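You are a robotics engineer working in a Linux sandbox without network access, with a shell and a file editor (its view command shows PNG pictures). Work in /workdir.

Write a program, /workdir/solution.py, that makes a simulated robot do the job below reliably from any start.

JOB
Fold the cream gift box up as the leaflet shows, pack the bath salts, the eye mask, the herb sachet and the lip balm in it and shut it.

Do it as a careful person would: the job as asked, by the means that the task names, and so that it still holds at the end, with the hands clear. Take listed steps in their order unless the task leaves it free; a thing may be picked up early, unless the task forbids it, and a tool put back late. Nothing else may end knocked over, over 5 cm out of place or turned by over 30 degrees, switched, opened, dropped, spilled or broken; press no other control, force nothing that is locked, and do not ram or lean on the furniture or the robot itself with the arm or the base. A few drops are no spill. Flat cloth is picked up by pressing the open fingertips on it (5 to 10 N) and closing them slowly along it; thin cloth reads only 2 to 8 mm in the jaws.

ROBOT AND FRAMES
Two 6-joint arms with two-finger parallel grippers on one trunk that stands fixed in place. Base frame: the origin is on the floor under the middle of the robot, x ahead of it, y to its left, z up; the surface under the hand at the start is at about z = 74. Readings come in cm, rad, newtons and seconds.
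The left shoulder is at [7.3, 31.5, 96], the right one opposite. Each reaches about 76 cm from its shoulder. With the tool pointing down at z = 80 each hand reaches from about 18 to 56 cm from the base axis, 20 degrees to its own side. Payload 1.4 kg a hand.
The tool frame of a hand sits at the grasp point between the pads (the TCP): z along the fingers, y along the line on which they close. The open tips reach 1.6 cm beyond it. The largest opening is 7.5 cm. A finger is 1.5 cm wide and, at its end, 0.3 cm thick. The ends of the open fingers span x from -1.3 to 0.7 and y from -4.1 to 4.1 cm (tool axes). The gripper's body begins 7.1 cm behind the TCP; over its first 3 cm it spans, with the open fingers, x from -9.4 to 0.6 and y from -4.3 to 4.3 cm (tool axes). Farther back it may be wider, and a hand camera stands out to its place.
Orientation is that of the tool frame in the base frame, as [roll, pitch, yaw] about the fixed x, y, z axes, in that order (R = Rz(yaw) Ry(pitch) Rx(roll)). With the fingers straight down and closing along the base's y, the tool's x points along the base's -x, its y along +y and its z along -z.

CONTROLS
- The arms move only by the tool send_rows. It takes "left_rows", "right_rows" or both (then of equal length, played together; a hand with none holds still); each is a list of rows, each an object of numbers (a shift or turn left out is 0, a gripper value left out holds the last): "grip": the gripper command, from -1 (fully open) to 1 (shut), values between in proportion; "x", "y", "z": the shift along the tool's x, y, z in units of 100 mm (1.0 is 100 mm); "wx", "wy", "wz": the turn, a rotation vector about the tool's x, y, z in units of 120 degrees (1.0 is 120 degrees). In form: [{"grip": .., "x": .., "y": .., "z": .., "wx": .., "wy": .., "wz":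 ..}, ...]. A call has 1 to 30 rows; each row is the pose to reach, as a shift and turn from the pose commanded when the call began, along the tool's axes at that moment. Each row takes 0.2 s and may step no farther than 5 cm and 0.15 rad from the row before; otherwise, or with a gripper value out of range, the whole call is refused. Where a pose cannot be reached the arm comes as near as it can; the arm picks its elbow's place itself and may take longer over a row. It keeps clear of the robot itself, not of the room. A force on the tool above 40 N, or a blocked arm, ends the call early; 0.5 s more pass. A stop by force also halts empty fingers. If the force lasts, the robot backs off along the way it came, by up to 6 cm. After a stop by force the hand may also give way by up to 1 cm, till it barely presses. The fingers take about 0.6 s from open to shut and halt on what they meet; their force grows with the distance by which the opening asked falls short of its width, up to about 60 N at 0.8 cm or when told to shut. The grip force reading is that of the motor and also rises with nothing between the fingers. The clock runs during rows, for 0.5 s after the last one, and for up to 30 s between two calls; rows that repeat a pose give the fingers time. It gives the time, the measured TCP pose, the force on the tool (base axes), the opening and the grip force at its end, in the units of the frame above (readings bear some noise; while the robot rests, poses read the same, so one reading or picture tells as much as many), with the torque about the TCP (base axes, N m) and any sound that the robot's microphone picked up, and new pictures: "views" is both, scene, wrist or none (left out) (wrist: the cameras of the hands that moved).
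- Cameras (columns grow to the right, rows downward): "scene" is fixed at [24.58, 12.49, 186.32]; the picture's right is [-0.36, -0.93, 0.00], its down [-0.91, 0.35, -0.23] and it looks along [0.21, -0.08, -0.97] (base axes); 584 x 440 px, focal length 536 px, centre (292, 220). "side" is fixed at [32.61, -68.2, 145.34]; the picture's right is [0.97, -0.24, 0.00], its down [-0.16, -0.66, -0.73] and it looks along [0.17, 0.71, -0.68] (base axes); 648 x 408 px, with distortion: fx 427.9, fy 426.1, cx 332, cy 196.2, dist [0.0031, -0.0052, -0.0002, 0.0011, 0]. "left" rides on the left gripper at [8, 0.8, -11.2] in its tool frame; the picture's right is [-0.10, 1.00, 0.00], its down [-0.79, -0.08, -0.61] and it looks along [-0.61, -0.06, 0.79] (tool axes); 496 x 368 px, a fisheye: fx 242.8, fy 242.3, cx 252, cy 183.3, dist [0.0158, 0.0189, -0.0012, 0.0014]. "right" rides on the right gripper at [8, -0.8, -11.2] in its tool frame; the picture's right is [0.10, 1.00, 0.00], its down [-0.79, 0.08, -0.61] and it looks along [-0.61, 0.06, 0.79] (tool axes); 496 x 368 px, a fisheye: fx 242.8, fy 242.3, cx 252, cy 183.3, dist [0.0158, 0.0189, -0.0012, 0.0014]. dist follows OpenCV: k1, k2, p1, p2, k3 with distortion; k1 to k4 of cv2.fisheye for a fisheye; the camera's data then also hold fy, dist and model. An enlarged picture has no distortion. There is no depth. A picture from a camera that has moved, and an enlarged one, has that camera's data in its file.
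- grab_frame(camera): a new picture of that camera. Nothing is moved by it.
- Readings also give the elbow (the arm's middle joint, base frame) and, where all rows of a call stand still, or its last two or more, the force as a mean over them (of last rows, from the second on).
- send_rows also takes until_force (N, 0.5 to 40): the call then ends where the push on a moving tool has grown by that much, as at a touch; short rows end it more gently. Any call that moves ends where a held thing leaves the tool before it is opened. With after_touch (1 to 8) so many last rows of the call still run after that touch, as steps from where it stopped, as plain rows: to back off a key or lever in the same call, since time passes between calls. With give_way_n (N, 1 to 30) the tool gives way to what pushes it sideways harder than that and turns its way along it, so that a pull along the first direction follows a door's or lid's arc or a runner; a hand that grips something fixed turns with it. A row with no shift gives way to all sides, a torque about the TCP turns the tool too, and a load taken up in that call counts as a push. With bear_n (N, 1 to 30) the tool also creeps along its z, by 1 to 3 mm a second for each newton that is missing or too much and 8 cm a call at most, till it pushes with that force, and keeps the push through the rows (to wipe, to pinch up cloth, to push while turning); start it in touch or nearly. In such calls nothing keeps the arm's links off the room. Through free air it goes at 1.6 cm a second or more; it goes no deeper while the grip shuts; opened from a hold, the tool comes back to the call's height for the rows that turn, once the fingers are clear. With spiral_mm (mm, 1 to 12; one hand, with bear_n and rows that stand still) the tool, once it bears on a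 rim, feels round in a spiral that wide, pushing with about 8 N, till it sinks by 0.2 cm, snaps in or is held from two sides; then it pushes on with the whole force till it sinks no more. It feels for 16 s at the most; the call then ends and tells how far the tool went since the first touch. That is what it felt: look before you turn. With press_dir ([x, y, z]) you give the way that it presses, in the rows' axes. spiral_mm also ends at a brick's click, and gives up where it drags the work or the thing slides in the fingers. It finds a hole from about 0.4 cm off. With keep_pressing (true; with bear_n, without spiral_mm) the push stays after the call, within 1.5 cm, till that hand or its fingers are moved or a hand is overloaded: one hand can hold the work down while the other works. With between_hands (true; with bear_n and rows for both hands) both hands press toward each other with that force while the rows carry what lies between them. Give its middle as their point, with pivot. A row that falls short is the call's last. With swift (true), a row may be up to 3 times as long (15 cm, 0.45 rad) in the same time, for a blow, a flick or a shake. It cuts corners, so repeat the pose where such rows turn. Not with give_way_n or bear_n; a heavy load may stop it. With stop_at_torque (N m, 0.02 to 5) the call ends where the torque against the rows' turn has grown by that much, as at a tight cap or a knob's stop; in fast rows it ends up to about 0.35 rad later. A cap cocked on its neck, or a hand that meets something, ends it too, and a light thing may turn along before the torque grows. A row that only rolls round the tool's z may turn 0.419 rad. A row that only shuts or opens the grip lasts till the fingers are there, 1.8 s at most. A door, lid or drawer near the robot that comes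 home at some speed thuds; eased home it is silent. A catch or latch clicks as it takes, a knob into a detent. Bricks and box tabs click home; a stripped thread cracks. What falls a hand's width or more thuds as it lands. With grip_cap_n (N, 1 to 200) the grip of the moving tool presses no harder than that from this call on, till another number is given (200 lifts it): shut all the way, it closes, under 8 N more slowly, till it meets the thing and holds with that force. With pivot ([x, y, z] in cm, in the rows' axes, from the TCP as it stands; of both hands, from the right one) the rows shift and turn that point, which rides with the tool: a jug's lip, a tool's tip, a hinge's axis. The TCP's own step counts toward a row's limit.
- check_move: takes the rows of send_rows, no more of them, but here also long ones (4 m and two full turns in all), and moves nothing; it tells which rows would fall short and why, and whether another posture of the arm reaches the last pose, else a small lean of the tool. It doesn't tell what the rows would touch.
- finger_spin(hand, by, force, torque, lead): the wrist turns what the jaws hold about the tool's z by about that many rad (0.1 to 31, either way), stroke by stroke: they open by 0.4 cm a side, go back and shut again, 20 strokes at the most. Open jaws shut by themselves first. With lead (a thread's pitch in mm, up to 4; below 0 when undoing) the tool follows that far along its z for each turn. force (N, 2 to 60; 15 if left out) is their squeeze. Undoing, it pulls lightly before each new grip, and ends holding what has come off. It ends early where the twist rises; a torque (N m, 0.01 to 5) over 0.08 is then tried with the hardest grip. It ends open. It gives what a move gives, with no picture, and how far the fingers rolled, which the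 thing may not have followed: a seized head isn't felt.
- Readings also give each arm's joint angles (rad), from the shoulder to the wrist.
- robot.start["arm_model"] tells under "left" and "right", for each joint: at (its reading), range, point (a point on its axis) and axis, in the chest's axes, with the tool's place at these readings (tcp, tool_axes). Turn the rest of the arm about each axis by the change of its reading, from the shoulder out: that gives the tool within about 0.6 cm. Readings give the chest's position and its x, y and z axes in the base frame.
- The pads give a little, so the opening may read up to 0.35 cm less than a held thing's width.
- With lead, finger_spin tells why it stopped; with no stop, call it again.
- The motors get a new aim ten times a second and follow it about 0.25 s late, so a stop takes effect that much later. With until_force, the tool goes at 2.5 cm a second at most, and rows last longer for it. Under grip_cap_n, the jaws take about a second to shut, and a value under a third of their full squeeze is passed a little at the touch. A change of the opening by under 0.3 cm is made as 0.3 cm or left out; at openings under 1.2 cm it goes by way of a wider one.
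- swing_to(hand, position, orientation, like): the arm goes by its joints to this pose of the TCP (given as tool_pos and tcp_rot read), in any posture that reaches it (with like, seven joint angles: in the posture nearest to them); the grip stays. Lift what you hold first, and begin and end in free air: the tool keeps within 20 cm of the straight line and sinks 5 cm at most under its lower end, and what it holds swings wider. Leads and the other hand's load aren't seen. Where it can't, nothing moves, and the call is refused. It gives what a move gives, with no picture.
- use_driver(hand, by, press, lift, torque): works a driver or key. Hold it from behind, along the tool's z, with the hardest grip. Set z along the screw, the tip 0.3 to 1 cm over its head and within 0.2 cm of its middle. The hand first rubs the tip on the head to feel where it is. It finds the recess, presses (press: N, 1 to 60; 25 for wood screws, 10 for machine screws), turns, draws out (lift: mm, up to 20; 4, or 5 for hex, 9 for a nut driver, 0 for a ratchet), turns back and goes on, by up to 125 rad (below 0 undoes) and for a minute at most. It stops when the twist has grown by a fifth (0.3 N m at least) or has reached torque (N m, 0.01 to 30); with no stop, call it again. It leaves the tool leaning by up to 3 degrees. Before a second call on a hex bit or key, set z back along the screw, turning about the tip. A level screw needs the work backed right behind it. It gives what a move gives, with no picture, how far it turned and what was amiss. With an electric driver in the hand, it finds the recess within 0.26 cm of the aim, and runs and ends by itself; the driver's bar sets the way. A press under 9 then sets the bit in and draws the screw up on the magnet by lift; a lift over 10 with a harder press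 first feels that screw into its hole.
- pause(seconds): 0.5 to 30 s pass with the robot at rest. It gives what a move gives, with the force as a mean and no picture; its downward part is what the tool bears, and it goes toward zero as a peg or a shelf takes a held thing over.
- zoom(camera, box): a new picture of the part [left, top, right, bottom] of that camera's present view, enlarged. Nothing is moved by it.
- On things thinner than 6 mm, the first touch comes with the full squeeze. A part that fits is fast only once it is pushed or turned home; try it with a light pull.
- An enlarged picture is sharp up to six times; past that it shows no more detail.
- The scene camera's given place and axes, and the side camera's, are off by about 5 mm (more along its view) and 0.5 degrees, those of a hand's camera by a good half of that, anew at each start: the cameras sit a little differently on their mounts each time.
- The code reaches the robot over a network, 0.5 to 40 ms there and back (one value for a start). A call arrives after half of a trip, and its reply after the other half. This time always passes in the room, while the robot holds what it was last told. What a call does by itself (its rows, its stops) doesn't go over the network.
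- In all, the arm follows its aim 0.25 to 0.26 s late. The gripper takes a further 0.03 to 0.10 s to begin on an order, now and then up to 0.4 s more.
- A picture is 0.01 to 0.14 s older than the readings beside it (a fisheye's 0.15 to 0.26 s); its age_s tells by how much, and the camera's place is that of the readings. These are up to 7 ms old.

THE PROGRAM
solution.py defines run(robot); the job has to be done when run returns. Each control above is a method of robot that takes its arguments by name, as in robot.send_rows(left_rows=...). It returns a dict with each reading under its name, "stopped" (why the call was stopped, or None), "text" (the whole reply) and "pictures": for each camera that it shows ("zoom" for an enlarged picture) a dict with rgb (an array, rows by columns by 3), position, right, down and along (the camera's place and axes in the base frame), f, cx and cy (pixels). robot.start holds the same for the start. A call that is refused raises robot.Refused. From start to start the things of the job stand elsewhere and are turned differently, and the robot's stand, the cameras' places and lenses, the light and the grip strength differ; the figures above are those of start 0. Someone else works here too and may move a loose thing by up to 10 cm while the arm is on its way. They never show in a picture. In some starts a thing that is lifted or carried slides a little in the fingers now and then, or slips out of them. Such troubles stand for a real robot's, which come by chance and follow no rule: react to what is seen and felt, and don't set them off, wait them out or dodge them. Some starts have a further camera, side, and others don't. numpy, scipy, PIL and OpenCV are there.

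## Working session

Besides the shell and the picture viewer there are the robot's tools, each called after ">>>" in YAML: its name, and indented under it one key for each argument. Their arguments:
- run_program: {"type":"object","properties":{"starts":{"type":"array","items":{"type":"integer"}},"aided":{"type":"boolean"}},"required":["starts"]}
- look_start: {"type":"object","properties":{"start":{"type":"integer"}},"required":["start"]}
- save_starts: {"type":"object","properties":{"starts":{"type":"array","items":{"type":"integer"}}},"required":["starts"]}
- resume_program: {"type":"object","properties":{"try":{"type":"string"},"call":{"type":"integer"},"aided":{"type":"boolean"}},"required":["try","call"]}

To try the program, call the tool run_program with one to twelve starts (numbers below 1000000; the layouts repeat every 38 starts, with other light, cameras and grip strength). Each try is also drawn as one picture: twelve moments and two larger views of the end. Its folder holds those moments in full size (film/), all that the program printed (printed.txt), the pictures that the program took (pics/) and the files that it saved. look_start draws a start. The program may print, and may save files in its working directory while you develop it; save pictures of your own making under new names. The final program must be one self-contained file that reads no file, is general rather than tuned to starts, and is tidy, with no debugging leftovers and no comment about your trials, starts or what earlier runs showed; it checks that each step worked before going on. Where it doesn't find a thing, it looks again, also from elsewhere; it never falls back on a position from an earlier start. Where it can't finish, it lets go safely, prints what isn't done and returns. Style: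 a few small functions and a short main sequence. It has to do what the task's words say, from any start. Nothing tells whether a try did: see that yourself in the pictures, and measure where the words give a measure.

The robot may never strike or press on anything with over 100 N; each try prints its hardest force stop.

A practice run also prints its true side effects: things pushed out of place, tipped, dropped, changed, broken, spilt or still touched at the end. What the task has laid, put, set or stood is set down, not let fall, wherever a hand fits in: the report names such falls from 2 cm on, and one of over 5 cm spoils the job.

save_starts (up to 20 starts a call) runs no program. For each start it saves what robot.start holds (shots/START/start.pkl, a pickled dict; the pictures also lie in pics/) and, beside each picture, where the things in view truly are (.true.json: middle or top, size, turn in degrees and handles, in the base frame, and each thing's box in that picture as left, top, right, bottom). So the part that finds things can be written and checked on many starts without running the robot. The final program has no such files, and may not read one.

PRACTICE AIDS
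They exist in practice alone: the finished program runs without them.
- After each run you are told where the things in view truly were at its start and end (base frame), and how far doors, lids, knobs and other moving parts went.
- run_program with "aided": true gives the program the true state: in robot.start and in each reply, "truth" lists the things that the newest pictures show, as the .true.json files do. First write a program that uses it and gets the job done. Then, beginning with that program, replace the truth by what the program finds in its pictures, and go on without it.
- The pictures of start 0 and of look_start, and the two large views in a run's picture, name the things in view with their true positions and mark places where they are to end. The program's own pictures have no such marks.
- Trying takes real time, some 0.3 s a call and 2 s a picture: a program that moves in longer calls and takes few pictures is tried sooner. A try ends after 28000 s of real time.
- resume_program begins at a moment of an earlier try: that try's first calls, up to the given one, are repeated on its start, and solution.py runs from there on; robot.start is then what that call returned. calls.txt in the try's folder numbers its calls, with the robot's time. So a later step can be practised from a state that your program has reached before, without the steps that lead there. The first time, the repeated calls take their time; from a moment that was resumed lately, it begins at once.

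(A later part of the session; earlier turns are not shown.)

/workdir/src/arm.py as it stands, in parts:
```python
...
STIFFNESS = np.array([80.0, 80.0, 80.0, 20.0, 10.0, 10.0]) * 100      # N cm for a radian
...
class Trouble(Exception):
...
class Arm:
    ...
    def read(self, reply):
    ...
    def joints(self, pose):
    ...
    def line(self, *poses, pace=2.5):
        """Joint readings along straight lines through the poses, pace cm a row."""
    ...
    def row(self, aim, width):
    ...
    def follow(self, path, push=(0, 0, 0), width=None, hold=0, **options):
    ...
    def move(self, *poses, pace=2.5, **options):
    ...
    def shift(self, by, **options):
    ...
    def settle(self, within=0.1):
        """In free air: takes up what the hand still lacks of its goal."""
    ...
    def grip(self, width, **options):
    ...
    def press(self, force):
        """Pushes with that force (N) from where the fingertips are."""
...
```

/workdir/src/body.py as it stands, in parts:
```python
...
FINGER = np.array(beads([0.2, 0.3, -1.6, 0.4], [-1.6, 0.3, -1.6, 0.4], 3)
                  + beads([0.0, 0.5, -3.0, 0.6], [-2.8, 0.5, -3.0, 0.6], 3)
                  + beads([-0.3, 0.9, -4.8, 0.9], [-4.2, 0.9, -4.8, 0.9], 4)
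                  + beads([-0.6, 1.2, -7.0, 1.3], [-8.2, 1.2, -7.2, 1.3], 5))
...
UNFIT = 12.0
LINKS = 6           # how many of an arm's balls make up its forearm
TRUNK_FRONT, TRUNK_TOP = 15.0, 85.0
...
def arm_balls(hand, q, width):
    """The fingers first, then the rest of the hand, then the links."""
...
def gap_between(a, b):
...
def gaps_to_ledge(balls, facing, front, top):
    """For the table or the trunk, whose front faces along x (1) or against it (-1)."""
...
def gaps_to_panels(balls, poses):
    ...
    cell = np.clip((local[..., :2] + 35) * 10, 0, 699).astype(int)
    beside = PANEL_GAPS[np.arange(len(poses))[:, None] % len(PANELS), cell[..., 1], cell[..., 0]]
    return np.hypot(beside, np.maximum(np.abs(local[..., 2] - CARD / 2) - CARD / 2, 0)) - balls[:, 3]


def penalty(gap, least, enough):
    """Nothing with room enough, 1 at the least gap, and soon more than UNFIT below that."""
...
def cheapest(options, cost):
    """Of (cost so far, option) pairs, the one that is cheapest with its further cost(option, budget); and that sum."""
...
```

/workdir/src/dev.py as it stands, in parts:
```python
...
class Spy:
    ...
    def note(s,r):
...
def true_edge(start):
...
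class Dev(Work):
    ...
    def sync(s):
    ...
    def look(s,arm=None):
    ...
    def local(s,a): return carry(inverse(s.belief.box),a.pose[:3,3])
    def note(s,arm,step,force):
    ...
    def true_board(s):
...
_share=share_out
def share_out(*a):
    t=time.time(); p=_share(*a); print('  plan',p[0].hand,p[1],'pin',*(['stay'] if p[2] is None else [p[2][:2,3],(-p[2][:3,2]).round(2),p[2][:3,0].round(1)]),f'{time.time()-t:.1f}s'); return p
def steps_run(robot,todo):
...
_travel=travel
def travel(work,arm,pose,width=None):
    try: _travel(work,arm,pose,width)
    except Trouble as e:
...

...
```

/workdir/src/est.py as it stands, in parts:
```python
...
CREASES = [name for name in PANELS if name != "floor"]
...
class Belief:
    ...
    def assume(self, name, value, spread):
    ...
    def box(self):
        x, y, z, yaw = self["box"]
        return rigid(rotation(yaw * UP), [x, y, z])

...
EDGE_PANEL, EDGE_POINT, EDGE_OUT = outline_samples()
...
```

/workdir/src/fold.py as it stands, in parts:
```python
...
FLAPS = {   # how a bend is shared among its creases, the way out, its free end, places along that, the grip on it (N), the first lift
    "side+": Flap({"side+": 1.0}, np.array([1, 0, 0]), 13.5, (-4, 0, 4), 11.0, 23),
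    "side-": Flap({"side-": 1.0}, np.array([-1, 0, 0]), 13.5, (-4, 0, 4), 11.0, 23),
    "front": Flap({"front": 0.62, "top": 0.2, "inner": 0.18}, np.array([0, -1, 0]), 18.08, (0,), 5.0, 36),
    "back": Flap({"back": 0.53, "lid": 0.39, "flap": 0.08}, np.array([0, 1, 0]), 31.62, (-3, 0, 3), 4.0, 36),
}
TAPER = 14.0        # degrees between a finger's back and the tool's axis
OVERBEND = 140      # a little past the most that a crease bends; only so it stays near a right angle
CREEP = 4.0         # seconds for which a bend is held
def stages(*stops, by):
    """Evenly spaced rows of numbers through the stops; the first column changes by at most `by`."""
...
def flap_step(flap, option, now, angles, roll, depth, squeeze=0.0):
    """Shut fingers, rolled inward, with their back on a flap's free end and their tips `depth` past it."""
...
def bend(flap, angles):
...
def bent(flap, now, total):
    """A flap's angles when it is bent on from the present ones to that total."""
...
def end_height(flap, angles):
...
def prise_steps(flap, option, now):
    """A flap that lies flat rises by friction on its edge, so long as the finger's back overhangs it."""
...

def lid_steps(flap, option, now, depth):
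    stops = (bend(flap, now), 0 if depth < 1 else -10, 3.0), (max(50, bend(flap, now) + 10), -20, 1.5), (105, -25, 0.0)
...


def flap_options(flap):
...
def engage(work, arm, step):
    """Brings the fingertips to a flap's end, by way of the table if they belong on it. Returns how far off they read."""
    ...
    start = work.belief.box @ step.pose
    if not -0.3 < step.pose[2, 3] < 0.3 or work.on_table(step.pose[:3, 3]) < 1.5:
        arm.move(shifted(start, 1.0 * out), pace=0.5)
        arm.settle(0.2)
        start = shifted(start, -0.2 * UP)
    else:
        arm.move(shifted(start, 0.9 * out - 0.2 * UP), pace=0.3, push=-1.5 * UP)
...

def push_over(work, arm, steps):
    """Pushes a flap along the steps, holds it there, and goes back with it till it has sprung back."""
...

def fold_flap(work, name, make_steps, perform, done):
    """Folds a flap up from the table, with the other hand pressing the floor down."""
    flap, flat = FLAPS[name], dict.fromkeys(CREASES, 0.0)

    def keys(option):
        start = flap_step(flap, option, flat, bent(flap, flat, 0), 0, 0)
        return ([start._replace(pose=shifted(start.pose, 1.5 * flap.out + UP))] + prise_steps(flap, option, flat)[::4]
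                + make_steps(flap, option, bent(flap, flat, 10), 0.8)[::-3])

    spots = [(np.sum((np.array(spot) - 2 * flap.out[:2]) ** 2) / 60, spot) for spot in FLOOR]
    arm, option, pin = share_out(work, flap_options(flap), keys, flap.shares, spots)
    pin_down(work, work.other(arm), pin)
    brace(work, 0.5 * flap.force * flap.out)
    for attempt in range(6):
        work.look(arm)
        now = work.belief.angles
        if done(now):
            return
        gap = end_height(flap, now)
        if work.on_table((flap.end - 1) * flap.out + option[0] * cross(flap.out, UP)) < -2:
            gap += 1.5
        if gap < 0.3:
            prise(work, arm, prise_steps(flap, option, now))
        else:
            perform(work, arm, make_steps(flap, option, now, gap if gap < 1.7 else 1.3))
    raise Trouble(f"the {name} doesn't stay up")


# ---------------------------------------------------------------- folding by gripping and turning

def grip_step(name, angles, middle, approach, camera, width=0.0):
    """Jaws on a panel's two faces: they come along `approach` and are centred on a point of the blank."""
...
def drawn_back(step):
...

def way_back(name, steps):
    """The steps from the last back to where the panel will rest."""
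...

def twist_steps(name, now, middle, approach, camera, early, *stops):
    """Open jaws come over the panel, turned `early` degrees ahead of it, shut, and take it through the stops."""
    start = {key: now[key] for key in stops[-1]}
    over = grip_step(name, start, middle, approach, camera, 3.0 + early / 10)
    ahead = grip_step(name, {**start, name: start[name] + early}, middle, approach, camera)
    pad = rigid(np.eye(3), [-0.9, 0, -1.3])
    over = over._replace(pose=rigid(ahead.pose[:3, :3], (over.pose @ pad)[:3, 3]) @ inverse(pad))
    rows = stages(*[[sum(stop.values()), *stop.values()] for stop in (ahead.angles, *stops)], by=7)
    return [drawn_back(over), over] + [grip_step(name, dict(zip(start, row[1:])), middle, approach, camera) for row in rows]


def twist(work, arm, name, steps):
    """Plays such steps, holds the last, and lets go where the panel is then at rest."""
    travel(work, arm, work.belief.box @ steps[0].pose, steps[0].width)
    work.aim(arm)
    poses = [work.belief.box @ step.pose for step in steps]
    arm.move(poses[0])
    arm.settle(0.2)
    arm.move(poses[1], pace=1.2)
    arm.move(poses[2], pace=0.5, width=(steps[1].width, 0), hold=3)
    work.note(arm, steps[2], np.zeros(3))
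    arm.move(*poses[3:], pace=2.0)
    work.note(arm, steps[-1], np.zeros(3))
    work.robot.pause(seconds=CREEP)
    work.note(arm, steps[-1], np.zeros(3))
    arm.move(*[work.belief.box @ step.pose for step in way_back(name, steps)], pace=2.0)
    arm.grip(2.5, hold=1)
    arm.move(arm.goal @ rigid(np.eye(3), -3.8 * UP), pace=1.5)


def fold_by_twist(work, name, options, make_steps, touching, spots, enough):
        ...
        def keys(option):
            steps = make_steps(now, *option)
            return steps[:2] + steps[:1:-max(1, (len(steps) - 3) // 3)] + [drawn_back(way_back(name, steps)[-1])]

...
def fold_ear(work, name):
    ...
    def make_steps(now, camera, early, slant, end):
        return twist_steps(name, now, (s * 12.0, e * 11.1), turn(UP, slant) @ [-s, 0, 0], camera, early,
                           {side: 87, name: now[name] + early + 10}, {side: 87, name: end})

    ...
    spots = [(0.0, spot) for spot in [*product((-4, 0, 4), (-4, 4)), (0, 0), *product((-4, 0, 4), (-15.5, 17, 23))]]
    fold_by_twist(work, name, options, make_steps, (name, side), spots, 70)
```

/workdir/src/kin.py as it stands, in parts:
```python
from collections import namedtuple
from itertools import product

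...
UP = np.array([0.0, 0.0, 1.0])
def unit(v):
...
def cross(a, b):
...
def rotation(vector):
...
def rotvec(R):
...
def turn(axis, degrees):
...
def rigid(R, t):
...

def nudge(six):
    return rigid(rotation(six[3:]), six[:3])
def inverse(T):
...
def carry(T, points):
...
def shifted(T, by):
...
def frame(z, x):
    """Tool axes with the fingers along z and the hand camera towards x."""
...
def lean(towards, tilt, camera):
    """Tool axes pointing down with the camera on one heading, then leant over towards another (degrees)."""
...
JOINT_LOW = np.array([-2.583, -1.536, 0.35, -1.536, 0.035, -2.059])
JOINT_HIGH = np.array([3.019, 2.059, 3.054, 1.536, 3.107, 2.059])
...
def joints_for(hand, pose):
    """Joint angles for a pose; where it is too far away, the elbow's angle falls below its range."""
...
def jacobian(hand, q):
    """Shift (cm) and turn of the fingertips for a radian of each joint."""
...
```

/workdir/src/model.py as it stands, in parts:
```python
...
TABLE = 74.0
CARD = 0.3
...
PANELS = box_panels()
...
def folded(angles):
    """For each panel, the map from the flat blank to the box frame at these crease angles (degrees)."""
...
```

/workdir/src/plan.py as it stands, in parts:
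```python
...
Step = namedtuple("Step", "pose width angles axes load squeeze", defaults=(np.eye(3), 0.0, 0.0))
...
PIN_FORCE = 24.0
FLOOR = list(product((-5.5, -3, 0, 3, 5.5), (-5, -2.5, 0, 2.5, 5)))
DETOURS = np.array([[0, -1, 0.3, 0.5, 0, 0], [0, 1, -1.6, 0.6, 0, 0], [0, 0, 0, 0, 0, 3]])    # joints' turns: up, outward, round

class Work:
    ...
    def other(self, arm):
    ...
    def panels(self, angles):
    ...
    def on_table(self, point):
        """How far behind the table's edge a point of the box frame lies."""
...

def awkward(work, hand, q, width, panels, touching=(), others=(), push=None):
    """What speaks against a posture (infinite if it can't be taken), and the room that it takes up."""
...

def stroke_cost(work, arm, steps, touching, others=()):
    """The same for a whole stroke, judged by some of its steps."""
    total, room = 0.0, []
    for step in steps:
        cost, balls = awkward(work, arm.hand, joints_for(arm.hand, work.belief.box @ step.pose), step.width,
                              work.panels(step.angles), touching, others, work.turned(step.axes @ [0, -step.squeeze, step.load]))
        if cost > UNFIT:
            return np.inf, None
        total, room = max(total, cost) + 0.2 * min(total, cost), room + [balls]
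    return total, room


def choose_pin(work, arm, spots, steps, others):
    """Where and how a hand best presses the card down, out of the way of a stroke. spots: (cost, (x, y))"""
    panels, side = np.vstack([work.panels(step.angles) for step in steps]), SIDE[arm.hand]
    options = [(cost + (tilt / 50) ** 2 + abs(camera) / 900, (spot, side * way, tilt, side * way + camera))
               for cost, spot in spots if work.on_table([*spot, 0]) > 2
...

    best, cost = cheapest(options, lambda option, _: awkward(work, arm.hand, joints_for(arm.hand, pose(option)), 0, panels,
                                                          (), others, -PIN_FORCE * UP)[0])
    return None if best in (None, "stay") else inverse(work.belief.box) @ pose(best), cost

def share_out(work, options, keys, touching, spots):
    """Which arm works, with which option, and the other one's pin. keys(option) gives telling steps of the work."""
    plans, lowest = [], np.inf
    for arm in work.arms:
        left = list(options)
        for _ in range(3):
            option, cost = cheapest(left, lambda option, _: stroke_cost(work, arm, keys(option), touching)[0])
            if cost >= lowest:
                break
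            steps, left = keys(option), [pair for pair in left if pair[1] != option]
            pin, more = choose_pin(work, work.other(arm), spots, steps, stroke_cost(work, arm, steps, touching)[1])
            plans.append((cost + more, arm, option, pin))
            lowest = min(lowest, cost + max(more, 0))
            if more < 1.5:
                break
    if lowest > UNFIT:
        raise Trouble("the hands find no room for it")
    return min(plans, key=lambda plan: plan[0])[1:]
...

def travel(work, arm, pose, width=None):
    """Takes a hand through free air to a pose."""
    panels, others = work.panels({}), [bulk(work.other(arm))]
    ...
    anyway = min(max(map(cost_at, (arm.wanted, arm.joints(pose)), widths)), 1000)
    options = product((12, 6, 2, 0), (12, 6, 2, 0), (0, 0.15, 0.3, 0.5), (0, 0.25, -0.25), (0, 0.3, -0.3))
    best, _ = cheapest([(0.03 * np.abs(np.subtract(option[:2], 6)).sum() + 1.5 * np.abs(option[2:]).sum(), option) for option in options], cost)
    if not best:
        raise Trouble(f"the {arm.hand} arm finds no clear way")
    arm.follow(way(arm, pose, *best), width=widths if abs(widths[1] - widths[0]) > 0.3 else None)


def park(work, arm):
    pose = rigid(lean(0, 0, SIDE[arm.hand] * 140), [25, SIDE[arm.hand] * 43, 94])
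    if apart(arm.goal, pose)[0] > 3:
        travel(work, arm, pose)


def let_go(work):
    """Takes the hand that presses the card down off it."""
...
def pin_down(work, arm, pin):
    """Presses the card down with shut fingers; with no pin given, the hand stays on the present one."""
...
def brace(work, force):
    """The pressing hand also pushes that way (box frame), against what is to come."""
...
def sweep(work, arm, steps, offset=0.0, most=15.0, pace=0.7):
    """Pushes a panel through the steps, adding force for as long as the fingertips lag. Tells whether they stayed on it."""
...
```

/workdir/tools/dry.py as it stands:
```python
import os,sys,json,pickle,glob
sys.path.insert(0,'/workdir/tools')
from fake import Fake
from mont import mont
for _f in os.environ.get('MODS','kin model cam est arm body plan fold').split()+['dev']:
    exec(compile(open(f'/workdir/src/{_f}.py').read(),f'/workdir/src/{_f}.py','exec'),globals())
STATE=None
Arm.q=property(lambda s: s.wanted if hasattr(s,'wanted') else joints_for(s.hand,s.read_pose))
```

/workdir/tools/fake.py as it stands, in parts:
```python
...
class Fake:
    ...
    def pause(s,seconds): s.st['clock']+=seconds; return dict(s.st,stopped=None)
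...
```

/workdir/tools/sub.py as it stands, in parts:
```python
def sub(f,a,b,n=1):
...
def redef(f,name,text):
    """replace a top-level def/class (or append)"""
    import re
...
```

```bash
cd /workdir && python3 - <<'EOF'
import sys; sys.path.insert(0,'tools')
from sub import *
sub('body.py','''cell[..., 1], cell[..., 0]]
''','''cell[..., 1], cell[..., 0]] + np.maximum(local[..., 1] - 35, 0)
''')
redef('fold.py','lid_steps','''
def behind_lid(option, back, lid, roll, up, load=0.0):
    """Shut fingers with their tips on the lid's outer face, `up` cm from the back wall."""
    spot, camera, pitch = option
    angles, along = {"back": back, "lid": lid}, np.array([1.0, 0, 0])
    panel = folded(angles)["lid"]
    R = turn(along, roll) @ turn([0, 1, 0], pitch) @ frame(-UP, camera * along)
    return Step(rigid(R, carry(panel, [spot, 12.81 + up, -0.25])), 0.0, angles, panel[:3, :3], load)


def lid_steps(flap, option, now, depth):
    """The lid is lifted by its far end; then the fingers slide down behind it and push the back wall upright."""
    start = bend(flap, now)
    stops = [(start, 0 if depth < 1 else -15, 3.0)] + [stop for stop in ((45, -20, 1.5), (100, -25, 0.0)) if stop[0] > start + 5]
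    steps = [flap_step(flap, option, now, bent(flap, now, a), roll, depth, squeeze)._replace(load=1.5)
             for a, roll, squeeze in stages(*stops, by=12)]
    return steps + [behind_lid(option, *row) for row in stages((57, 38, -28, 14, 2), (72, 35, -38, 6, 3), (92, 30, -42, 2.5, 6), by=6)]
''')
redef('fold.py','push_over','''
def push_over(work, arm, steps, back):
    """Pushes a flap along the steps, holds it there, and goes back with it till it has sprung back."""
    offset = engage(work, arm, steps[0])
    if sweep(work, arm, steps[1:], offset):
        work.robot.pause(seconds=CREEP)
        arm.move(*[shifted(work.belief.box @ step.pose, offset) for step in back], pace=1.2)
    arm.shift(1.5 * UP)


def raise_side(work, arm, steps):
    back = [step for step in steps[::-1] if sum(step.angles.values()) > 60]
    push_over(work, arm, steps, back + [back[-1]._replace(pose=shifted(back[-1].pose, -back[-1].axes[:, 2]))])


def raise_back(work, arm, steps):
    push_over(work, arm, steps, [steps[-1]._replace(pose=shifted(steps[-1].pose, [0, 11, 0]))])
''')
redef('fold.py','way_back','')
redef('fold.py','twist_steps','''
def twist_steps(name, now, middle, approach, camera, early, *stops):
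    """Open jaws come over the panel, turned `early` degrees ahead of it, shut, take it through the stops and leave it."""
    start = {key: now[key] for key in stops[-1]}
    over = grip_step(name, start, middle, approach, camera, 3.0 + early / 10)
    ahead = grip_step(name, {**start, name: start[name] + early}, middle, approach, camera)
    pad = rigid(np.eye(3), [-0.9, 0, -1.3])
    over = over._replace(pose=rigid(ahead.pose[:3, :3], (over.pose @ pad)[:3, 3]) @ inverse(pad))
    rows = stages(*[[stop[name], *(stop[key] for key in start)] for stop in (ahead.angles, *stops)], by=7)
    steps = [grip_step(name, dict(zip(start, row[1:])), middle, approach, camera) for row in rows]
    return [drawn_back(over), over, *steps, drawn_back(steps[-1])]


def rest_after(angle):
    return 0.64 * (min(angle, 135) - 10)
''')
redef('fold.py','twist','''
def twist(work, arm, name, steps):
    """Plays such steps, and waits where the panel is bent most."""
    travel(work, arm, work.belief.box @ steps[0].pose, steps[0].width)
    work.aim(arm)
    poses, most = [work.belief.box @ step.pose for step in steps], int(np.argmax([step.angles[name] for step in steps]))
    arm.move(poses[0])
    arm.settle(0.2)
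    arm.move(poses[1], pace=1.2)
    arm.move(poses[2], pace=0.5, width=(steps[1].width, 0), hold=3)
    work.note(arm, steps[2], np.zeros(3))
    arm.move(*poses[3:most + 1], pace=2.0)
    work.note(arm, steps[most], np.zeros(3))
    work.robot.pause(seconds=CREEP)
    work.note(arm, steps[most], np.zeros(3))
    arm.move(*poses[most + 1:-1], pace=2.0)
    arm.grip(steps[-1].width, hold=1)
    arm.move(poses[-1], pace=1.5)
''')
sub('fold.py','return steps[:2] + steps[:1:-max(1, (len(steps) - 3) // 3)] + [drawn_back(way_back(name, steps)[-1])]',
'''most = int(np.argmax([step.angles[name] for step in steps]))
            return [steps[k] for k in (most, 0, 1, (most + 2) // 2, -1)]''')
sub('fold.py','{side: 87, name: now[name] + early + 10}, {side: 87, name: end})','{side: 87, name: now[name] + early + 10}, {side: 87, name: end}, {side: 84, name: rest_after(end) + 4})')
redef('fold.py','fold_wing','''
def fold_wing(work, name):
    s = np.sign(PANELS[name][2][0])

    def make_steps(now, early, slant, lid, end):
        held = {"back": now["back"] + lid / 2, "lid": now["lid"] + lid / 2}
        return twist_steps(name, now, (s * 11.6, 24.6), turn(UP, -s * slant) @ [0, -1, 0], -s, early,
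                           {**held, name: end}, {"back": now["back"], "lid": now["lid"], name: rest_after(end) + 4})

    options = [((early / 35) ** 2 + (slant / 30) ** 2 + (lid / 40) ** 2 + (OVERBEND + 5 - end) / 5, (early, slant, lid, end))
               for early, slant, lid, end in product((0, 15, 30, 42), (0, 12, 24), (0, -15, 15), (OVERBEND + 5, OVERBEND - 3))]
    fold_by_twist(work, name, options, make_steps, (name, "lid", "flap"), [(0.0, spot) for spot in FLOOR], 76)


def fold_tuck(work):
    def make_steps(now, camera, early, spot, slant, end):
        return twist_steps("flap", now, (spot, 30.4), turn(UP, slant) @ [0, -1, 0], camera, early,
                           {"back": 12, "lid": 6, "flap": end}, {"back": 30, "lid": 14, "flap": rest_after(end) + 4})

    options = [((early / 35) ** 2 + (slant / 30) ** 2 + abs(spot) / 20 + (OVERBEND - end) / 15, (camera, early, spot, slant, end))
               for camera, early, spot, slant, end in product((1, -1), (0, 25), (0, -3, 3), (0, -15, 15, -30, 30), (OVERBEND, 125, 110))]
    fold_by_twist(work, "flap", options, make_steps, ("flap", "lid"), [(0.0, spot) for spot in FLOOR], 58)
''')
EOF
cat > src/m1.py <<'EOF'
TODO=([('begin',Dev.begin),('place',lambda w:bring(w,GOAL))]+[(n,lambda w,n=n:fold_flap(w,n,side_steps,raise_side,lambda a:a[n]>72)) for n in('side-','side+')]
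      +[(n.replace(' ',''),lambda w,n=n:fold_ear(w,n)) for n in('back ear+','back ear-','front ear-','front ear+')]
      +[('front',lambda w:fold_flap(w,'front',roll_steps,roll_over,lambda a:a['front']+a['top']+a['inner']>255)),
        ('back',lambda w:fold_flap(w,'back',lid_steps,raise_back,lambda a:a['back']>40))]
      +[(n,lambda w,n=n:fold_wing(w,n)) for n in('wing+','wing-')]+[('flap',fold_tuck)])
GOAL=(42,-14,165)
def run(robot): steps_run(robot,TODO)
EOF
cat > tools/scan.py <<'EOF'
"""scan.py 'x,y,yaw' ... : planner cost of each step"""
exec(open('/workdir/tools/dry.py').read())
exec(open('/workdir/src/m1.py').read())
from multiprocessing import Pool
class Done(Exception): pass
AFTER={'side-':{'side-':80},'side+':{'side+':80},'backear+':{'back ear+':80},'backear-':{'back ear-':80},'frontear-':{'front ear-':80},'frontear+':{'front ear+':80},
 'front':{'front':90,'top':90,'inner':90,'front ear+':90,'front ear-':90,'side+':88,'side-':88},'back':{'back':51,'lid':20},'wing+':{'wing+':80},'wing-':{'wing-':80},'flap':{'back':30,'lid':14,'flap':70}}
def share_out(work,*a):
    p=_share(work,*a); raise Done(f"{p[0].hand[0]}{work.cost:3.1f}"+(f" {p[1]}" if os.environ.get('V') else ''))
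def one(arg):
    pose=[float(v) for v in arg.split(',')]; w=Dev(Fake(37)); w.dry=True; w.belief.assume('box',[*pose[:2],74,np.radians(pose[2])],.1); out=f'{arg:12s}'
    w.edge=pose[3] if len(pose)>3 else 0
    for n,f in TODO[2:]:
        if n in os.environ.get('S',n).split():
            try: f(w)
            except Done as e: out+=f' {e}'
            except Trouble as e: out+=' ----'
        for k,v in AFTER.get(n,{}).items(): w.belief.assume(k,v,1)
    return out
if __name__=='__main__':
    print(' '*12,os.environ.get('S',' '.join(n for n,_ in TODO[2:])))
    for r in Pool(2).imap(one,sys.argv[1:]): print(r,flush=True)
EOF
python3 - <<'EOF'
import sys; sys.path.insert(0,'/workdir/tools')
from sub import *
sub('plan.py','''    if lowest > UNFIT:
''','''    work.cost = lowest
    if lowest > UNFIT:
''')
# quicker: give up as soon as the budget is passed
sub('plan.py','others=(), push=None):','others=(), push=None, budget=UNFIT):')
redef('plan.py','awkward','''
def awkward(work, hand, q, width, panels, touching=(), others=(), push=None, budget=np.inf):
    """What speaks against a posture (infinite if it can't be taken or is over budget), and the room that it takes up."""
    aim = q if push is None else q + push @ jacobian(hand, q)[:3] / STIFFNESS
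    margin = np.min([q - JOINT_LOW, JOINT_HIGH - q, aim - JOINT_LOW + 0.05, JOINT_HIGH - aim + 0.05] / np.array([1, 1, 1.8, 1, 1, 0.8]))
    cost = penalty(margin, 0.04, 0.25)
    if margin < 0.01 or cost > budget:
        return np.inf, None
    balls = arm_balls(hand, q, width)
    room = balls if push is None else np.vstack([arm_balls(hand, aim, width)[:-LINKS], balls])
    gap = min([gaps_to_ledge(room[:-LINKS], 1, TRUNK_FRONT, TRUNK_TOP).min() - 0.3] + [gap_between(room, other) for other in others])
    cost += penalty(gap, 1.0, 3.5) + penalty(gap_between(balls, work.things), 0.7, 2.5)
    if cost > budget:
        return np.inf, None
    gaps, table = gaps_to_panels(balls, panels), gaps_to_ledge(balls, -1, work.edge, TABLE)
    gaps[np.resize([name in touching for name in PANELS], len(gaps)), :2 * len(FINGER)] += 1.4
    table[:2 * len(FINGER)] += 1.0
    return cost + penalty(min(gaps.min(), table.min()), 0.3, 1.3), room
''')
sub('plan.py','''lambda option, _: awkward(work, arm.hand, joints_for(arm.hand, pose(option)), 0, panels,
                                                          (), others, -PIN_FORCE * UP)[0])''','''lambda option, budget: awkward(work, arm.hand, joints_for(arm.hand, pose(option)), 0, panels,
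                                                                  (), others, -PIN_FORCE * UP, min(budget, UNFIT))[0])''')
EOF
export OMP_NUM_THREADS=1 OPENBLAS_NUM_THREADS=1; time python3 tools/scan.py 42,-14,165 42,-14,180
```

```text
             side- side+ backear+ backear- frontear- frontear+ front back wing+ wing- flap
42,-14,165   r1.5 l1.2 r0.3 r0.1 ---- l0.3 l1.9 r1.5 r3.3 ---- r0.7
42,-14,180   r1.0 l1.5 r0.1 r0.4 ---- r0.8 l1.7 r2.3 ---- ---- r0.6
real	0m25.912s
user	0m49.676s
sys	0m0.111s
```

```bash
cd /workdir && export OMP_NUM_THREADS=1 OPENBLAS_NUM_THREADS=1; time python3 tools/scan.py $(for x in 36 42 48; do for y in -20 -12 -4; do for a in 135 155 175; do echo $x,$y,$a; done; done; done)
```

```text
             side- side+ backear+ backear- frontear- frontear+ front back wing+ wing- flap
36,-20,135   r1.1 l0.9 ---- r0.1 r1.3 l0.4 l2.1 ---- r3.0 r3.3 r1.4
36,-20,155   r1.3 l1.8 r2.5 r0.1 r0.9 l0.5 l1.7 r2.3 r3.0 ---- r1.2
36,-20,175   r1.3 l2.5 r0.4 r0.1 r0.5 r0.6 l1.8 r11.1 ---- ---- r0.6
36,-12,135   r1.1 l1.0 r4.4 r0.3 r1.9 l0.1 l1.6 ---- r3.6 r2.5 r2.1
36,-12,155   r1.0 l1.7 r2.4 r0.1 r1.3 l0.1 l1.3 r1.5 r2.7 ---- r1.5
36,-12,175   r1.2 l2.5 r0.4 r0.1 r1.0 r0.5 l1.2 r1.4 r3.4 ---- r0.6
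36,-4,135    r1.1 l1.1 r4.4 r1.7 r3.9 l0.1 l1.5 ---- r3.9 r2.6 r2.7
36,-4,155    r1.1 l0.9 l2.2 r0.1 l2.6 l0.1 l1.2 r1.3 r2.9 ---- r1.7
36,-4,175    r1.5 l2.4 l0.2 r0.1 l0.4 l0.5 l1.2 r1.2 r2.7 ---- r1.0
42,-20,135   r1.0 ---- r2.1 r0.2 r5.9 l1.1 l3.1 r1.9 r3.2 ---- r1.3
42,-20,155   r1.3 l1.7 r0.3 r0.1 ---- l0.6 l2.9 r2.0 r3.5 ---- r0.8
42,-20,175   r1.2 l1.7 r0.1 r0.1 ---- r0.9 l2.7 r11.5 ---- ---- r0.7
42,-12,135   r1.0 l1.0 l0.4 r0.2 ---- l0.2 l2.1 r1.4 r3.9 r2.7 r2.0
42,-12,155   r1.3 l1.5 r1.1 r0.1 ---- l0.1 l1.7 r1.1 r2.7 ---- r0.9
42,-12,175   r1.0 l1.5 r0.1 r0.2 ---- l0.9 l1.3 r1.9 r4.1 ---- r0.6
42,-4,135    r1.3 l1.2 l0.4 r1.5 ---- l0.1 l2.0 r1.4 r3.6 r2.8 r2.8
42,-4,155    r1.5 l1.4 l0.2 r0.1 ---- l0.1 l1.3 r1.0 r2.9 ---- r1.7
42,-4,175    r1.9 l1.7 r0.3 r0.4 l3.3 l0.3 l1.2 r1.2 r3.4 ---- r0.7
48,-20,135   r1.6 ---- r2.3 r0.4 ---- r3.4 ---- r2.0 r3.4 ---- r2.1
48,-20,155   r1.7 ---- r0.5 r0.5 ---- l1.3 l3.8 ---- r3.9 ---- r1.0
48,-20,175   ---- r1.8 r0.1 r2.2 ---- r1.3 ---- ---- ---- ---- r1.1
48,-12,135   r1.5 ---- l0.8 r0.2 ---- l0.8 l4.0 r1.3 r3.7 ---- r2.6
48,-12,155   r1.9 l0.9 r0.9 r0.4 ---- l0.4 l1.8 r1.5 r3.0 ---- r1.7
48,-12,175   ---- l1.5 r0.1 r2.0 ---- l1.1 l1.8 r11.5 r4.8 ---- r0.7
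48,-4,135    r1.4 l1.3 l0.2 r1.4 ---- l0.4 l3.0 r0.9 r3.8 ---- r2.9
48,-4,155    r1.9 l0.9 l0.4 r0.4 ---- l0.1 l1.8 r0.9 r3.0 ---- r2.1
48,-4,175    ---- l1.7 r0.3 r3.5 ---- l0.3 l1.2 r1.5 r3.7 ---- r0.7
real	4m56.868s
user	9m30.150s
sys	0m0.150s
```

```bash
cd /workdir && cat > src/place.py <<'EOF'


# ---------------------------------------------------------------- putting the box where the hands have room

EASY = 4.0          # a plan that costs less is good enough
DRAG_FORCE = 8.0


def placed(place):
    return rigid(rotation(place[3] * UP), place[:3])


@contextmanager
def supposing(work, place):
    """Lets the box stand elsewhere, in thought."""
    index, real = work.belief.index["box"], work.belief["box"]
    work.belief.x[index] = place
    yield
    work.belief.x[index] = real


def card_points(work):
    return place_points(np.array(list(folded(work.belief.angles).values()))[EDGE_PANEL], EDGE_POINT)[::3]


def clearance(work, points, place):
    """The least by which the card is clear of things and of the trunk, and its middle behind the table's edge."""
    points = carry(placed(place), points)
    return min(gap_between(np.pad(points, ((0, 0), (0, 1))), work.things) - 1.5, points[:, 0].min() - TRUNK_FRONT - 1.5,
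               points[:, 0].mean() - work.edge - 3, place[0] - work.edge - 4)


def walls_up(work):
    return [name for name in ("side+", "side-") if work.belief.angles[name] > 60]


def free_places(work, liked):
    """Places to which the box can be slid, those near the one liked first. A flat blank keeps its turn."""
    here, points = work.belief["box"], card_points(work)
    turns = np.radians(liked[2] + np.arange(-45, 46, 15)) if walls_up(work) else here[3:]
    places = [np.array([x, y, here[2], here[3] + (yaw - here[3] + np.pi) % (2 * np.pi) - np.pi])
              for x, y, yaw in product(liked[0] + np.arange(-3, 16, 3), liked[1] + np.arange(-16, 13, 4), turns)]
    places.sort(key=lambda p: np.hypot(p[0] - liked[0], (p[1] - liked[1]) / 2) + 8 * (1 - np.cos(p[3] - np.radians(liked[2]))) ** 0.5)
    least = min(clearance(work, points, here) - 0.3, 0)
    return (p for p in places if clearance(work, points, p) > 0
            and all(clearance(work, points, between) > least for between in np.linspace(here, p, 8)))


def holds(work):
    """Ways to take hold of the box, with their cost: jaws on a side wall, or else a finger on the floor."""
    now = work.belief.angles
    if walls_up(work):
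        return [(abs(spot) / 20 + (slant / 30) ** 2, grip_step(name, {name: 86}, (s * 11.8, spot), turn(UP, slant) @ [-s, 0, 0], camera))
                for name in walls_up(work) for s in [PANELS[name][2][0]]
                for spot, slant, camera in product((0, -3, 3), (0, -20, 20), (1, -1))]
    return [((tilt / 50) ** 2 + np.hypot(*spot) / 30, Step(rigid(lean(way, tilt, way + camera), [*spot, CARD]), 0.0, now, -np.eye(3), DRAG_FORCE))
            for spot, way, tilt, camera in product(((0, 0), (0, -5), (0, 5), (5, 0)), range(0, 360, 45), (8, 25), (0, 90, -90))]


def slide(work, place):
    """Slides the box towards a place, as far as one hand can with one hold."""
    here, gripped = work.belief["box"], bool(walls_up(work))

    def cost(option, budget):
        arm, step, part = option
        total = 0.0
        for at in np.linspace(here + part * (place - here), here, 4):
            with supposing(work, at):
                total = max(total, stroke_cost(work, arm, [step, drawn_back(step)], PANELS)[0])
            if total > min(budget, UNFIT):
                return np.inf
        return total

    best, _ = cheapest([(so_far + 6 * (1 - part), (arm, step, part)) for so_far, step in holds(work)
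                        for arm in work.arms for part in (1.0, 0.6, 0.3)], cost)
    if not best:
        raise Trouble("no hand can move the box")
    arm, step, part = best
    park(work, work.other(arm))
    travel(work, arm, work.belief.box @ drawn_back(step).pose, 3.5 * gripped)
    work.aim(arm)
    here = work.belief["box"]
    arm.move(work.belief.box @ step.pose, pace=1.0)
    push = np.zeros(3) if gripped else DRAG_FORCE * (0.5 * unit((place - here)[:3] * [1, 1, 0]) - UP)
    arm.grip(0, hold=1) if gripped else arm.press(push * UP)
    held, start = inverse(work.belief.box) @ arm.goal, arm.pose
    arm.follow([arm.wanted] * 2, push=push)
    arm.move(*[placed(at) @ held for at in np.linspace(here, here + part * (place - here), 9)[1:]], pace=1.2, push=push, hold=2)
    box = arm.pose @ inverse(start) @ work.belief.box
    turned = rotvec(box[:3, :3] @ work.belief.box[:3, :3].T)[2] * gripped
    work.belief.assume("box", [*box[:2, 3], here[2], here[3] + turned], [1.0, 1.0, 0.05, 0.06])
    arm.grip(3.0, hold=1) if gripped else arm.follow([arm.wanted] * 3)
    arm.move(arm.goal @ rigid(np.eye(3), -4 * UP), pace=1.5)
    work.look(arm)
    return part == 1


def bring(work, place):
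    let_go(work)
    for attempt in range(5):
        if slide(work, place):
            return
    raise Trouble("the box doesn't get to its place")


def with_room(work, liked, plan):
    """plan() gives a cost and what is to be done; if that is too awkward where the box stands, the box is moved first."""
    for attempt in range(4):
        cost, *found = plan()
        if cost < EASY * (1 + attempt) and cost < UNFIT:
            return found
        let_go(work)
        tried = []
        for place in islice(free_places(work, liked), 60):
            with supposing(work, place):
                tried.append((plan()[0], place))
            if tried[-1][0] < 0.75 * EASY + len(tried) / 15:
                break
        lowest, place = min(tried, key=lambda pair: pair[0], default=(np.inf, None))
        if lowest < min(cost - 1, UNFIT):
            bring(work, place)
        elif cost < UNFIT:
            return plan()[1:]
    raise Trouble("the hands find no room for it")
EOF
python3 - <<'EOF'
import sys,re; sys.path.insert(0,'tools')
from sub import *
sub('kin.py','from itertools import product','from contextlib import contextmanager\nfrom functools import lru_cache\nfrom itertools import islice, product')
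s=open('src/est.py').read(); s=re.sub(r'\bplace\(','place_points(',s); open('src/est.py','w').write(s)
sub('est.py','''        x, y, z, yaw = self["box"]
        return rigid(rotation(yaw * UP), [x, y, z])''','''        return placed(self["box"])''')
redef('place.py','placed','')
sub('kin.py','def nudge(','''def placed(place):
    """The pose of something that stands at x, y, z and is turned about the upright."""
    return rigid(rotation(place[3] * UP), place[:3])


def nudge(''')
redef('plan.py','stroke_cost','''
def stroke_cost(work, arm, steps, touching, others=()):
    """The same for a whole stroke, judged by some of its steps."""
    total, room, postures = 0.0, [], []
    for step in steps:
        postures.append(joints_for(arm.hand, work.belief.box @ step.pose))
        if np.any((postures[-1] < JOINT_LOW) | (postures[-1] > JOINT_HIGH)):
            return np.inf, None
    for step, q in zip(steps, postures):
        push = work.turned(step.axes @ [0, -step.squeeze, step.load]) if step.load else None
        cost, balls = awkward(work, arm.hand, q, step.width, work.panels(step.angles), touching, others, push)
        if cost > UNFIT:
            return np.inf, None
        total, room = max(total, cost) + 0.2 * min(total, cost), room + [balls]
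    return total, room
''')
redef('plan.py','share_out','''
def share_out(work, options, keys, touching, spots):
    """The cost, the arm that works, its option and the other one's pin. keys(option) gives telling steps of the work."""
    best = (np.inf, None, None, None)
    for arm in work.arms:
        left = list(options)
        for _ in range(3):
            option, cost = cheapest(left, lambda option, _: stroke_cost(work, arm, keys(option), touching)[0])
            if cost >= best[0]:
                break
            steps, left = keys(option), [pair for pair in left if pair[1] != option]
            pin, more = choose_pin(work, work.other(arm), spots, steps, stroke_cost(work, arm, steps, touching)[1])
            best = min(best, (cost + more, arm, option, pin), key=lambda plan: plan[0])
            if more < 1.5:
                break
    return best
''')
redef('fold.py','fold_flap','''
def fold_flap(work, name, make_steps, perform, done):
    """Folds a flap up from the table, with the other hand pressing the floor down."""
    flap, flat = FLAPS[name], dict.fromkeys(CREASES, 0.0)

    @lru_cache(None)
    def keys(option):
        start = flap_step(flap, option, flat, bent(flap, flat, 0), 0, 0)
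        return ([start._replace(pose=shifted(start.pose, 1.5 * flap.out + UP))] + prise_steps(flap, option, flat)[::4]
                + make_steps(flap, option, bent(flap, flat, 10), 0.8)[::-3])

    def support(option):
        return work.on_table(flap.end * flap.out + option[0] * cross(flap.out, UP))

    spots = [(np.sum((np.array(spot) - 2 * flap.out[:2]) ** 2) / 60, spot) for spot in FLOOR]
    arm, option, pin = with_room(work, FOR_WALLS, lambda: share_out(
        work, [pair for pair in flap_options(flap) if not -2.5 < support(pair[1]) < 2.5], keys, flap.shares, spots))
    pin_down(work, work.other(arm), pin)
    brace(work, 0.5 * flap.force * flap.out)
    for attempt in range(6):
        work.look(arm)
        now = work.belief.angles
        if done(now):
            return
        gap = end_height(flap, now) + 1.3 * (support(option) < 0)
        if gap < 0.3:
            prise(work, arm, prise_steps(flap, option, now))
        else:
            perform(work, arm, make_steps(flap, option, now, min(gap, 1.3)))
    raise Trouble(f"the {name} doesn't stay up")
''')
redef('fold.py','fold_by_twist','''
def fold_by_twist(work, name, options, make_steps, touching, spots, liked, enough):
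    @lru_cache(None)
    def keys(option):
        steps = make_steps(work.belief.angles, *option)
        most = int(np.argmax([step.angles[name] for step in steps]))
        return [steps[k] for k in (most, 0, 1, (most + 2) // 2, -1)]

    for attempt in range(4):
        if work.belief.angles[name] > enough:
            return
        keys.cache_clear()
        arm, option, pin = with_room(work, liked, lambda: share_out(work, options, keys, touching, spots))
        pin_down(work, work.other(arm), pin)
        twist(work, arm, name, make_steps(work.belief.angles, *option))
        work.look(arm)
    raise Trouble(f"the {name} doesn't stay in")
''')
sub('fold.py','spots, 70)','spots, FOR_WALLS, 62)')
sub('fold.py','in FLOOR], 76)','in FLOOR], FOR_WINGS, 76)')
sub('fold.py','in FLOOR], 58)','in FLOOR], FOR_LID, 58)')
sub('fold.py','TAPER = 14.0','FOR_WALLS, FOR_WINGS, FOR_LID = (37, -12, 175), (39, -12, 130), (38, -10, 170)     # where the box is best placed\nTAPER = 14.0')
sub('fold.py','''    if not -0.3 < step.pose[2, 3] < 0.3 or work.on_table(step.pose[:3, 3]) < 1.5:''','''    if step.pose[2, 3] > 0.3 or work.on_table(step.pose[:3, 3]) < 0:''')
sub('fold.py','''        start = shifted(start, -0.2 * UP)
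''','')
sub('dev.py','''    t=time.time(); p=_share(*a); print('  plan',p[0].hand,p[1],'pin',*(['stay'] if p[2] is None else [p[2][:2,3],(-p[2][:3,2]).round(2),p[2][:3,0].round(1)]),f'{time.time()-t:.1f}s'); return p''',
'''    t=time.time(); c,*p=_share(*a)
    if c<UNFIT: print(f'  plan {c:.1f} at',a[0].belief['box'][[0,1,3]]*[1,1,57.3],p[0].hand,p[1],'pin',*(['stay'] if p[2] is None else [p[2][:2,3],(-p[2][:3,2]).round(2),p[2][:3,0].round(1)]),f'{time.time()-t:.1f}s')
    return c,*p
_slide=slide
def slide(work,place):
    r=_slide(work,place); print('  slid',r,place*[1,1,1,57.3],work.belief['box']*[1,1,1,57.3]); return r''')
sub('m1.py',",('place',lambda w:bring(w,GOAL))",'')
for f in('mk','dry'):
    s=open(f'tools/{f}.py').read().replace('plan fold','plan fold place'); open(f'tools/{f}.py','w').write(s)
s=open('tools/scan.py').read().replace("TODO[2:]","TODO[1:]").replace('''def share_out(work,*a):
    p=_share(work,*a); raise Done(f"{p[0].hand[0]}{work.cost:3.1f}"+(f" {p[1]}" if''','''share_out=_share
def with_room(work,liked,plan):
    c,*p=plan(); raise Done('----' if c>UNFIT else f"{p[0].hand[0]}{c:3.1f}"+(f" {p[1]}" if'''); open('tools/scan.py','w').write(s)
EOF
cat > tools/t6.py <<'EOF'
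"""t6.py START... : dry run of the whole job with an ideal robot and ideal outcomes"""
exec(open('/workdir/tools/dry.py').read())
exec(open('/workdir/src/m1.py').read())
from multiprocessing import Pool
import io,contextlib
def wrap(f,result):
    def g(work,arm,*a):
        f(work,arm,*a)
        for k,v in result(a[-1]).items(): work.belief.assume(k,v,1)
    return g
crept=lambda steps:{k:max(0,rest_after(v)) for k,v in steps[-1].angles.items()}
prise,raise_side,raise_back=(wrap(f,crept) for f in(prise,raise_side,raise_back))
twist=wrap(twist,lambda s:s[-1].angles); roll_over=wrap(roll_over,lambda s:{**s[-1].angles,'front ear+':90,'front ear-':90,'side+':88,'side-':88})
def one(s):
  with contextlib.redirect_stdout(io.StringIO()) as o:
    w=Dev(Fake(int(s))); w.verbose=False; w.dry=True; w.look=lambda arm=None:None; w.sync(); w.true_board(); w.edge=true_edge(w.robot.start); t=time.time()
    print('START',s,w.belief['box'][[0,1,3]]*[1,1,57.3],'edge',w.edge)
    for a in w.arms: park(w,a)
    for n,f in TODO[1:]:
        try: print(n); f(w)
        except Trouble as e: print('TROUBLE',n,e); break
    print('END',w.robot.n,round(w.robot.clock),round(time.time()-t))
  L=o.getvalue().split('\n')
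  return '\n'.join(L) if os.environ.get('V') else ' '.join(l if l[:3] in('STA','TRO','END') else L[k-1:][0][:0]+'\n     '+next(x for x in L[k::-1] if x[:1]!=' ')+l for k,l in enumerate(L) if l[:3] in('STA','TRO','END') or 'slid' in l)
if __name__=='__main__':
    for r in Pool(2).imap(one,sys.argv[1:]): print(r,flush=True)
EOF
export OMP_NUM_THREADS=1 OPENBLAS_NUM_THREADS=1; time python3 tools/t6.py 37 2 0 13 2>&1 | tail -40
```

```text
START 37 [ 34.3   -6.1  176.01] edge 19.6 
     side+  slid True [ 37.   -12.    74.   175.01] [ 37.   -12.    74.   175.01] TROUBLE wing+ the right arm finds no clear way END 216 421 31
START 2 [  36.    -15.1  -164.01] edge 23.8 TROUBLE side+ the left arm finds no clear way END 37 62 7
START 0 [  47.1    -4.6  -178.01] edge 29.6 
     side-  slid True [  37.    -12.     74.   -178.01] [  37.    -12.     74.   -178.01] TROUBLE wing+ the right arm finds no clear way END 211 419 29
START 13 [  43.2    -8.8  -178.01] edge 29.6 TROUBLE side- the right arm finds no clear way END 7 17 2
real	0m36.364s
user	1m8.661s
sys	0m0.101s
```

```bash
cd /workdir && export OMP_NUM_THREADS=1 OPENBLAS_NUM_THREADS=1; V=1 python3 tools/t6.py 37 2 13 2>&1 | grep -B4 TROUBLE | cut -c1-210
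```

```text
wing+
  plan 3.8 at [ 37.   -12.   175.01] right (42, 24, 0, 137) pin stay 0.4s
    [ 35.45 -29.69  82.88] margin [2.23 1.49 1.19 0.59 0.83 1.7 ] panel flap ball 32 2.5 table 9.5 things 44.0 trunk 11.5 other [np.float64(17.6)]
    [ 23.83 -27.73  91.21] margin [2.64 0.71 0.46 0.5  1.52 0.18] panel wing+ ball 15 2.7 table 18.0 things 42.2 trunk 9.8 other [np.float64(19.9)]
TROUBLE wing+ the right arm finds no clear way
--
side+
  plan 0.7 at [  37.    -12.   -155.01] right (-4, 1, 0) pin [ 0.  -2.5] [-0.31 -0.21  0.93] [ 0.6 -0.8  0. ] 4.2s
    [ 33.12 -15.93  75.8 ] margin [1.79 0.79 0.4  0.61 1.03 1.67] panel floor ball 15 2.3 table 2.6 things 22.6 trunk 6.8 other [np.float64(5.2)]
    [25. 43. 94.] margin [2.16 1.44 1.04 0.31 1.54 0.93] panel inner ball 0 26.6 table 21.2 things 31.0 trunk 13.9 other [np.float64(40.5)]
TROUBLE side+ the left arm finds no clear way
--
side-
  plan 2.5 at [  43.2    -8.8  -178.01] right (0, -1, 24) pin [ 3.  -2.5] [ 0.13 -0.16  0.98] [-0.8 -0.6 -0. ] 0.7s
    [ 25. -43.  94.] margin [2.16 1.44 1.04 0.31 1.54 0.93] panel wing+ ball 2 22.8 table 21.2 things 54.4 trunk 12.4 other [np.float64(21.2)]
    [58.09 -8.28 75.19] margin [ 2.78  0.52 -0.12  0.2   1.12  0.32] panel side- ball 17 1.7 table 1.7 things 17.6 trunk 37.0 other [np.float64(11.2)]
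TROUBLE side- the right arm finds no clear way
```

```bash
cd /workdir && python3 - <<'EOF'
import sys,re; sys.path.insert(0,'tools')
from sub import *
sub('plan.py','''    margin = np.min([q - JOINT_LOW, JOINT_HIGH - q, aim - JOINT_LOW + 0.05, JOINT_HIGH - aim + 0.05] / np.array([1, 1, 1.8, 1, 1, 0.8]))
''','''    low, high = JOINT_LOW + work.belief[hand], JOINT_HIGH + work.belief[hand]
    margin = np.min([q - low - ELBOW_RESERVE, high - q, aim - low, high - aim + 0.03] / np.array([1, 1, 1.7, 1, 1, 0.8]))
''')
sub('plan.py','FLOOR = list','ELBOW_RESERVE = np.array([0, 0, 0.18, 0, 0, 0])\nFLOOR = list')
redef('plan.py','way','''
def way(arm, pose, leave, arrive, *detour):
    """Joint readings that lead to a pose: straight out, across with a detour, straight in."""
    def off(end, up, back):
        return shifted(end, up * UP - back * end[:3, 2])

    first, bulge = arm.line(off(arm.goal, *leave), pace=2.0), detour @ DETOURS
    last = [arm.joints(off(pose, *row)) for row in np.linspace(arrive, (0, 0), sum(arrive) // 2 + 1)]
    turns = np.abs(last[0] - first[-1]) + 2 * np.abs(bulge)
    part = np.linspace(0, 1, int((turns / [0.075, 0.075, 0.1, 0.1, 0.12, 0.13]).max()) + 2)[1:-1, None]
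    return first + list(first[-1] + part * (last[0] - first[-1]) + np.sin(np.pi * part) * bulge) + last
''')
sub('plan.py','''    options = product((12, 6, 2, 0), (12, 6, 2, 0), (0, 0.15, 0.3, 0.5), (0, 0.25, -0.25), (0, 0.3, -0.3))
    best, _ = cheapest([(0.03 * np.abs(np.subtract(option[:2], 6)).sum() + 1.5 * np.abs(option[2:]).sum(), option) for option in options], cost)
    if not best:
        raise Trouble(f"the {arm.hand} arm finds no clear way")
    arm.follow(way(arm, pose, *best), width=widths if abs(widths[1] - widths[0]) > 0.3 else None)
''','''    options = product(LEGS, LEGS, (0, 0.15, 0.3, 0.5), (0, 0.25, -0.25), (0, 0.3, -0.3))
    best, _ = cheapest([(LEGS[option[0]] + LEGS[option[1]] + 1.5 * np.abs(option[2:]).sum(), option) for option in options], cost)
    if best:
        arm.follow(way(arm, pose, *best), width=widths if abs(widths[1] - widths[0]) > 0.3 else None)
    elif may_ask and not work.holder:
        park(work, work.other(arm), False)
        travel(work, arm, pose, width, False)
    else:
        raise Trouble(f"the {arm.hand} arm finds no clear way")
''')
sub('plan.py','def travel(work, arm, pose, width=None):\n    """Takes a hand through free air to a pose."""','def travel(work, arm, pose, width=None, may_ask=True):\n    """Takes a hand through free air to a pose; the other arm may be asked to make way."""')
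sub('plan.py','DETOURS =','LEGS = {(6, 0): 0.0, (2, 0): 0.1, (0, 0): 0.2, (12, 0): 0.2, (0, 8): 0.2}    # a way\'s ends: cm up, cm back along the tool, and the cost\nDETOURS =')
sub('plan.py','def park(work, arm):','def park(work, arm, may_ask=True):')
sub('plan.py','        travel(work, arm, pose)\n','        travel(work, arm, pose, None, may_ask)\n')
sub('dev.py','def travel(work,arm,pose,width=None):\n    try: _travel(work,arm,pose,width)','def travel(work,arm,pose,*a):\n    try: _travel(work,arm,pose,*a)')
sub('fold.py','''        start = flap_step(flap, option, flat, bent(flap, flat, 0), 0, 0)
        return ([start._replace(pose=shifted(start.pose, 1.5 * flap.out + UP))] + prise_steps(flap, option, flat)[::4]
''','''        start, *_, lifted = prise_steps(flap, option, flat)
        return ([start._replace(pose=shifted(start.pose, 1.2 * (flap.out + UP))), start, lifted]
''')
sub('fold.py','push_over(work, arm, steps, [steps[-1]._replace(pose=shifted(steps[-1].pose, [0, 11, 0]))])','push_over(work, arm, steps, [steps[-1]._replace(pose=shifted(steps[-1].pose, [0, 10, 2]))])')
EOF
export OMP_NUM_THREADS=1 OPENBLAS_NUM_THREADS=1; time python3 tools/t6.py 37 2 0 13 2>&1 | tail -40
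```

```text
START 37 [ 34.3   -6.1  176.01] edge 19.6 
     side+  slid True [ 37.   -12.    74.   175.01] [ 37.   -12.    74.   175.01] 
     wing-  slid True [ 39.   -12.    74.   130.01] [ 39.   -12.    74.   130.01] END 266 537 36
START 2 [  36.    -15.1  -164.01] edge 23.8 
     side+  slid True [  37.    -12.     74.   -155.01] [  37.    -12.     74.   -155.01] 
     back  slid True [  37.    -12.     74.   -185.01] [  37.    -12.     74.   -185.01] 
     wing-  slid True [  39.    -12.     74.   -230.02] [  39.    -12.     74.   -230.02] END 276 573 42
START 0 [  47.1    -4.6  -178.01] edge 29.6 
     side-  slid True [  37.    -12.     74.   -178.01] [  37.    -12.     74.   -178.01] 
     wing+  slid True [  39.    -12.     74.   -230.02] [  39.    -12.     74.   -230.02] END 252 522 30
START 13 [  43.2    -8.8  -178.01] edge 29.6 
     side-  slid True [  37.    -12.     74.   -178.01] [  37.    -12.     74.   -178.01] 
     wing+  slid True [  39.    -12.     74.   -230.02] [  39.    -12.     74.   -230.02] END 252 521 30
real	1m12.632s
user	2m17.795s
sys	0m0.103s
```

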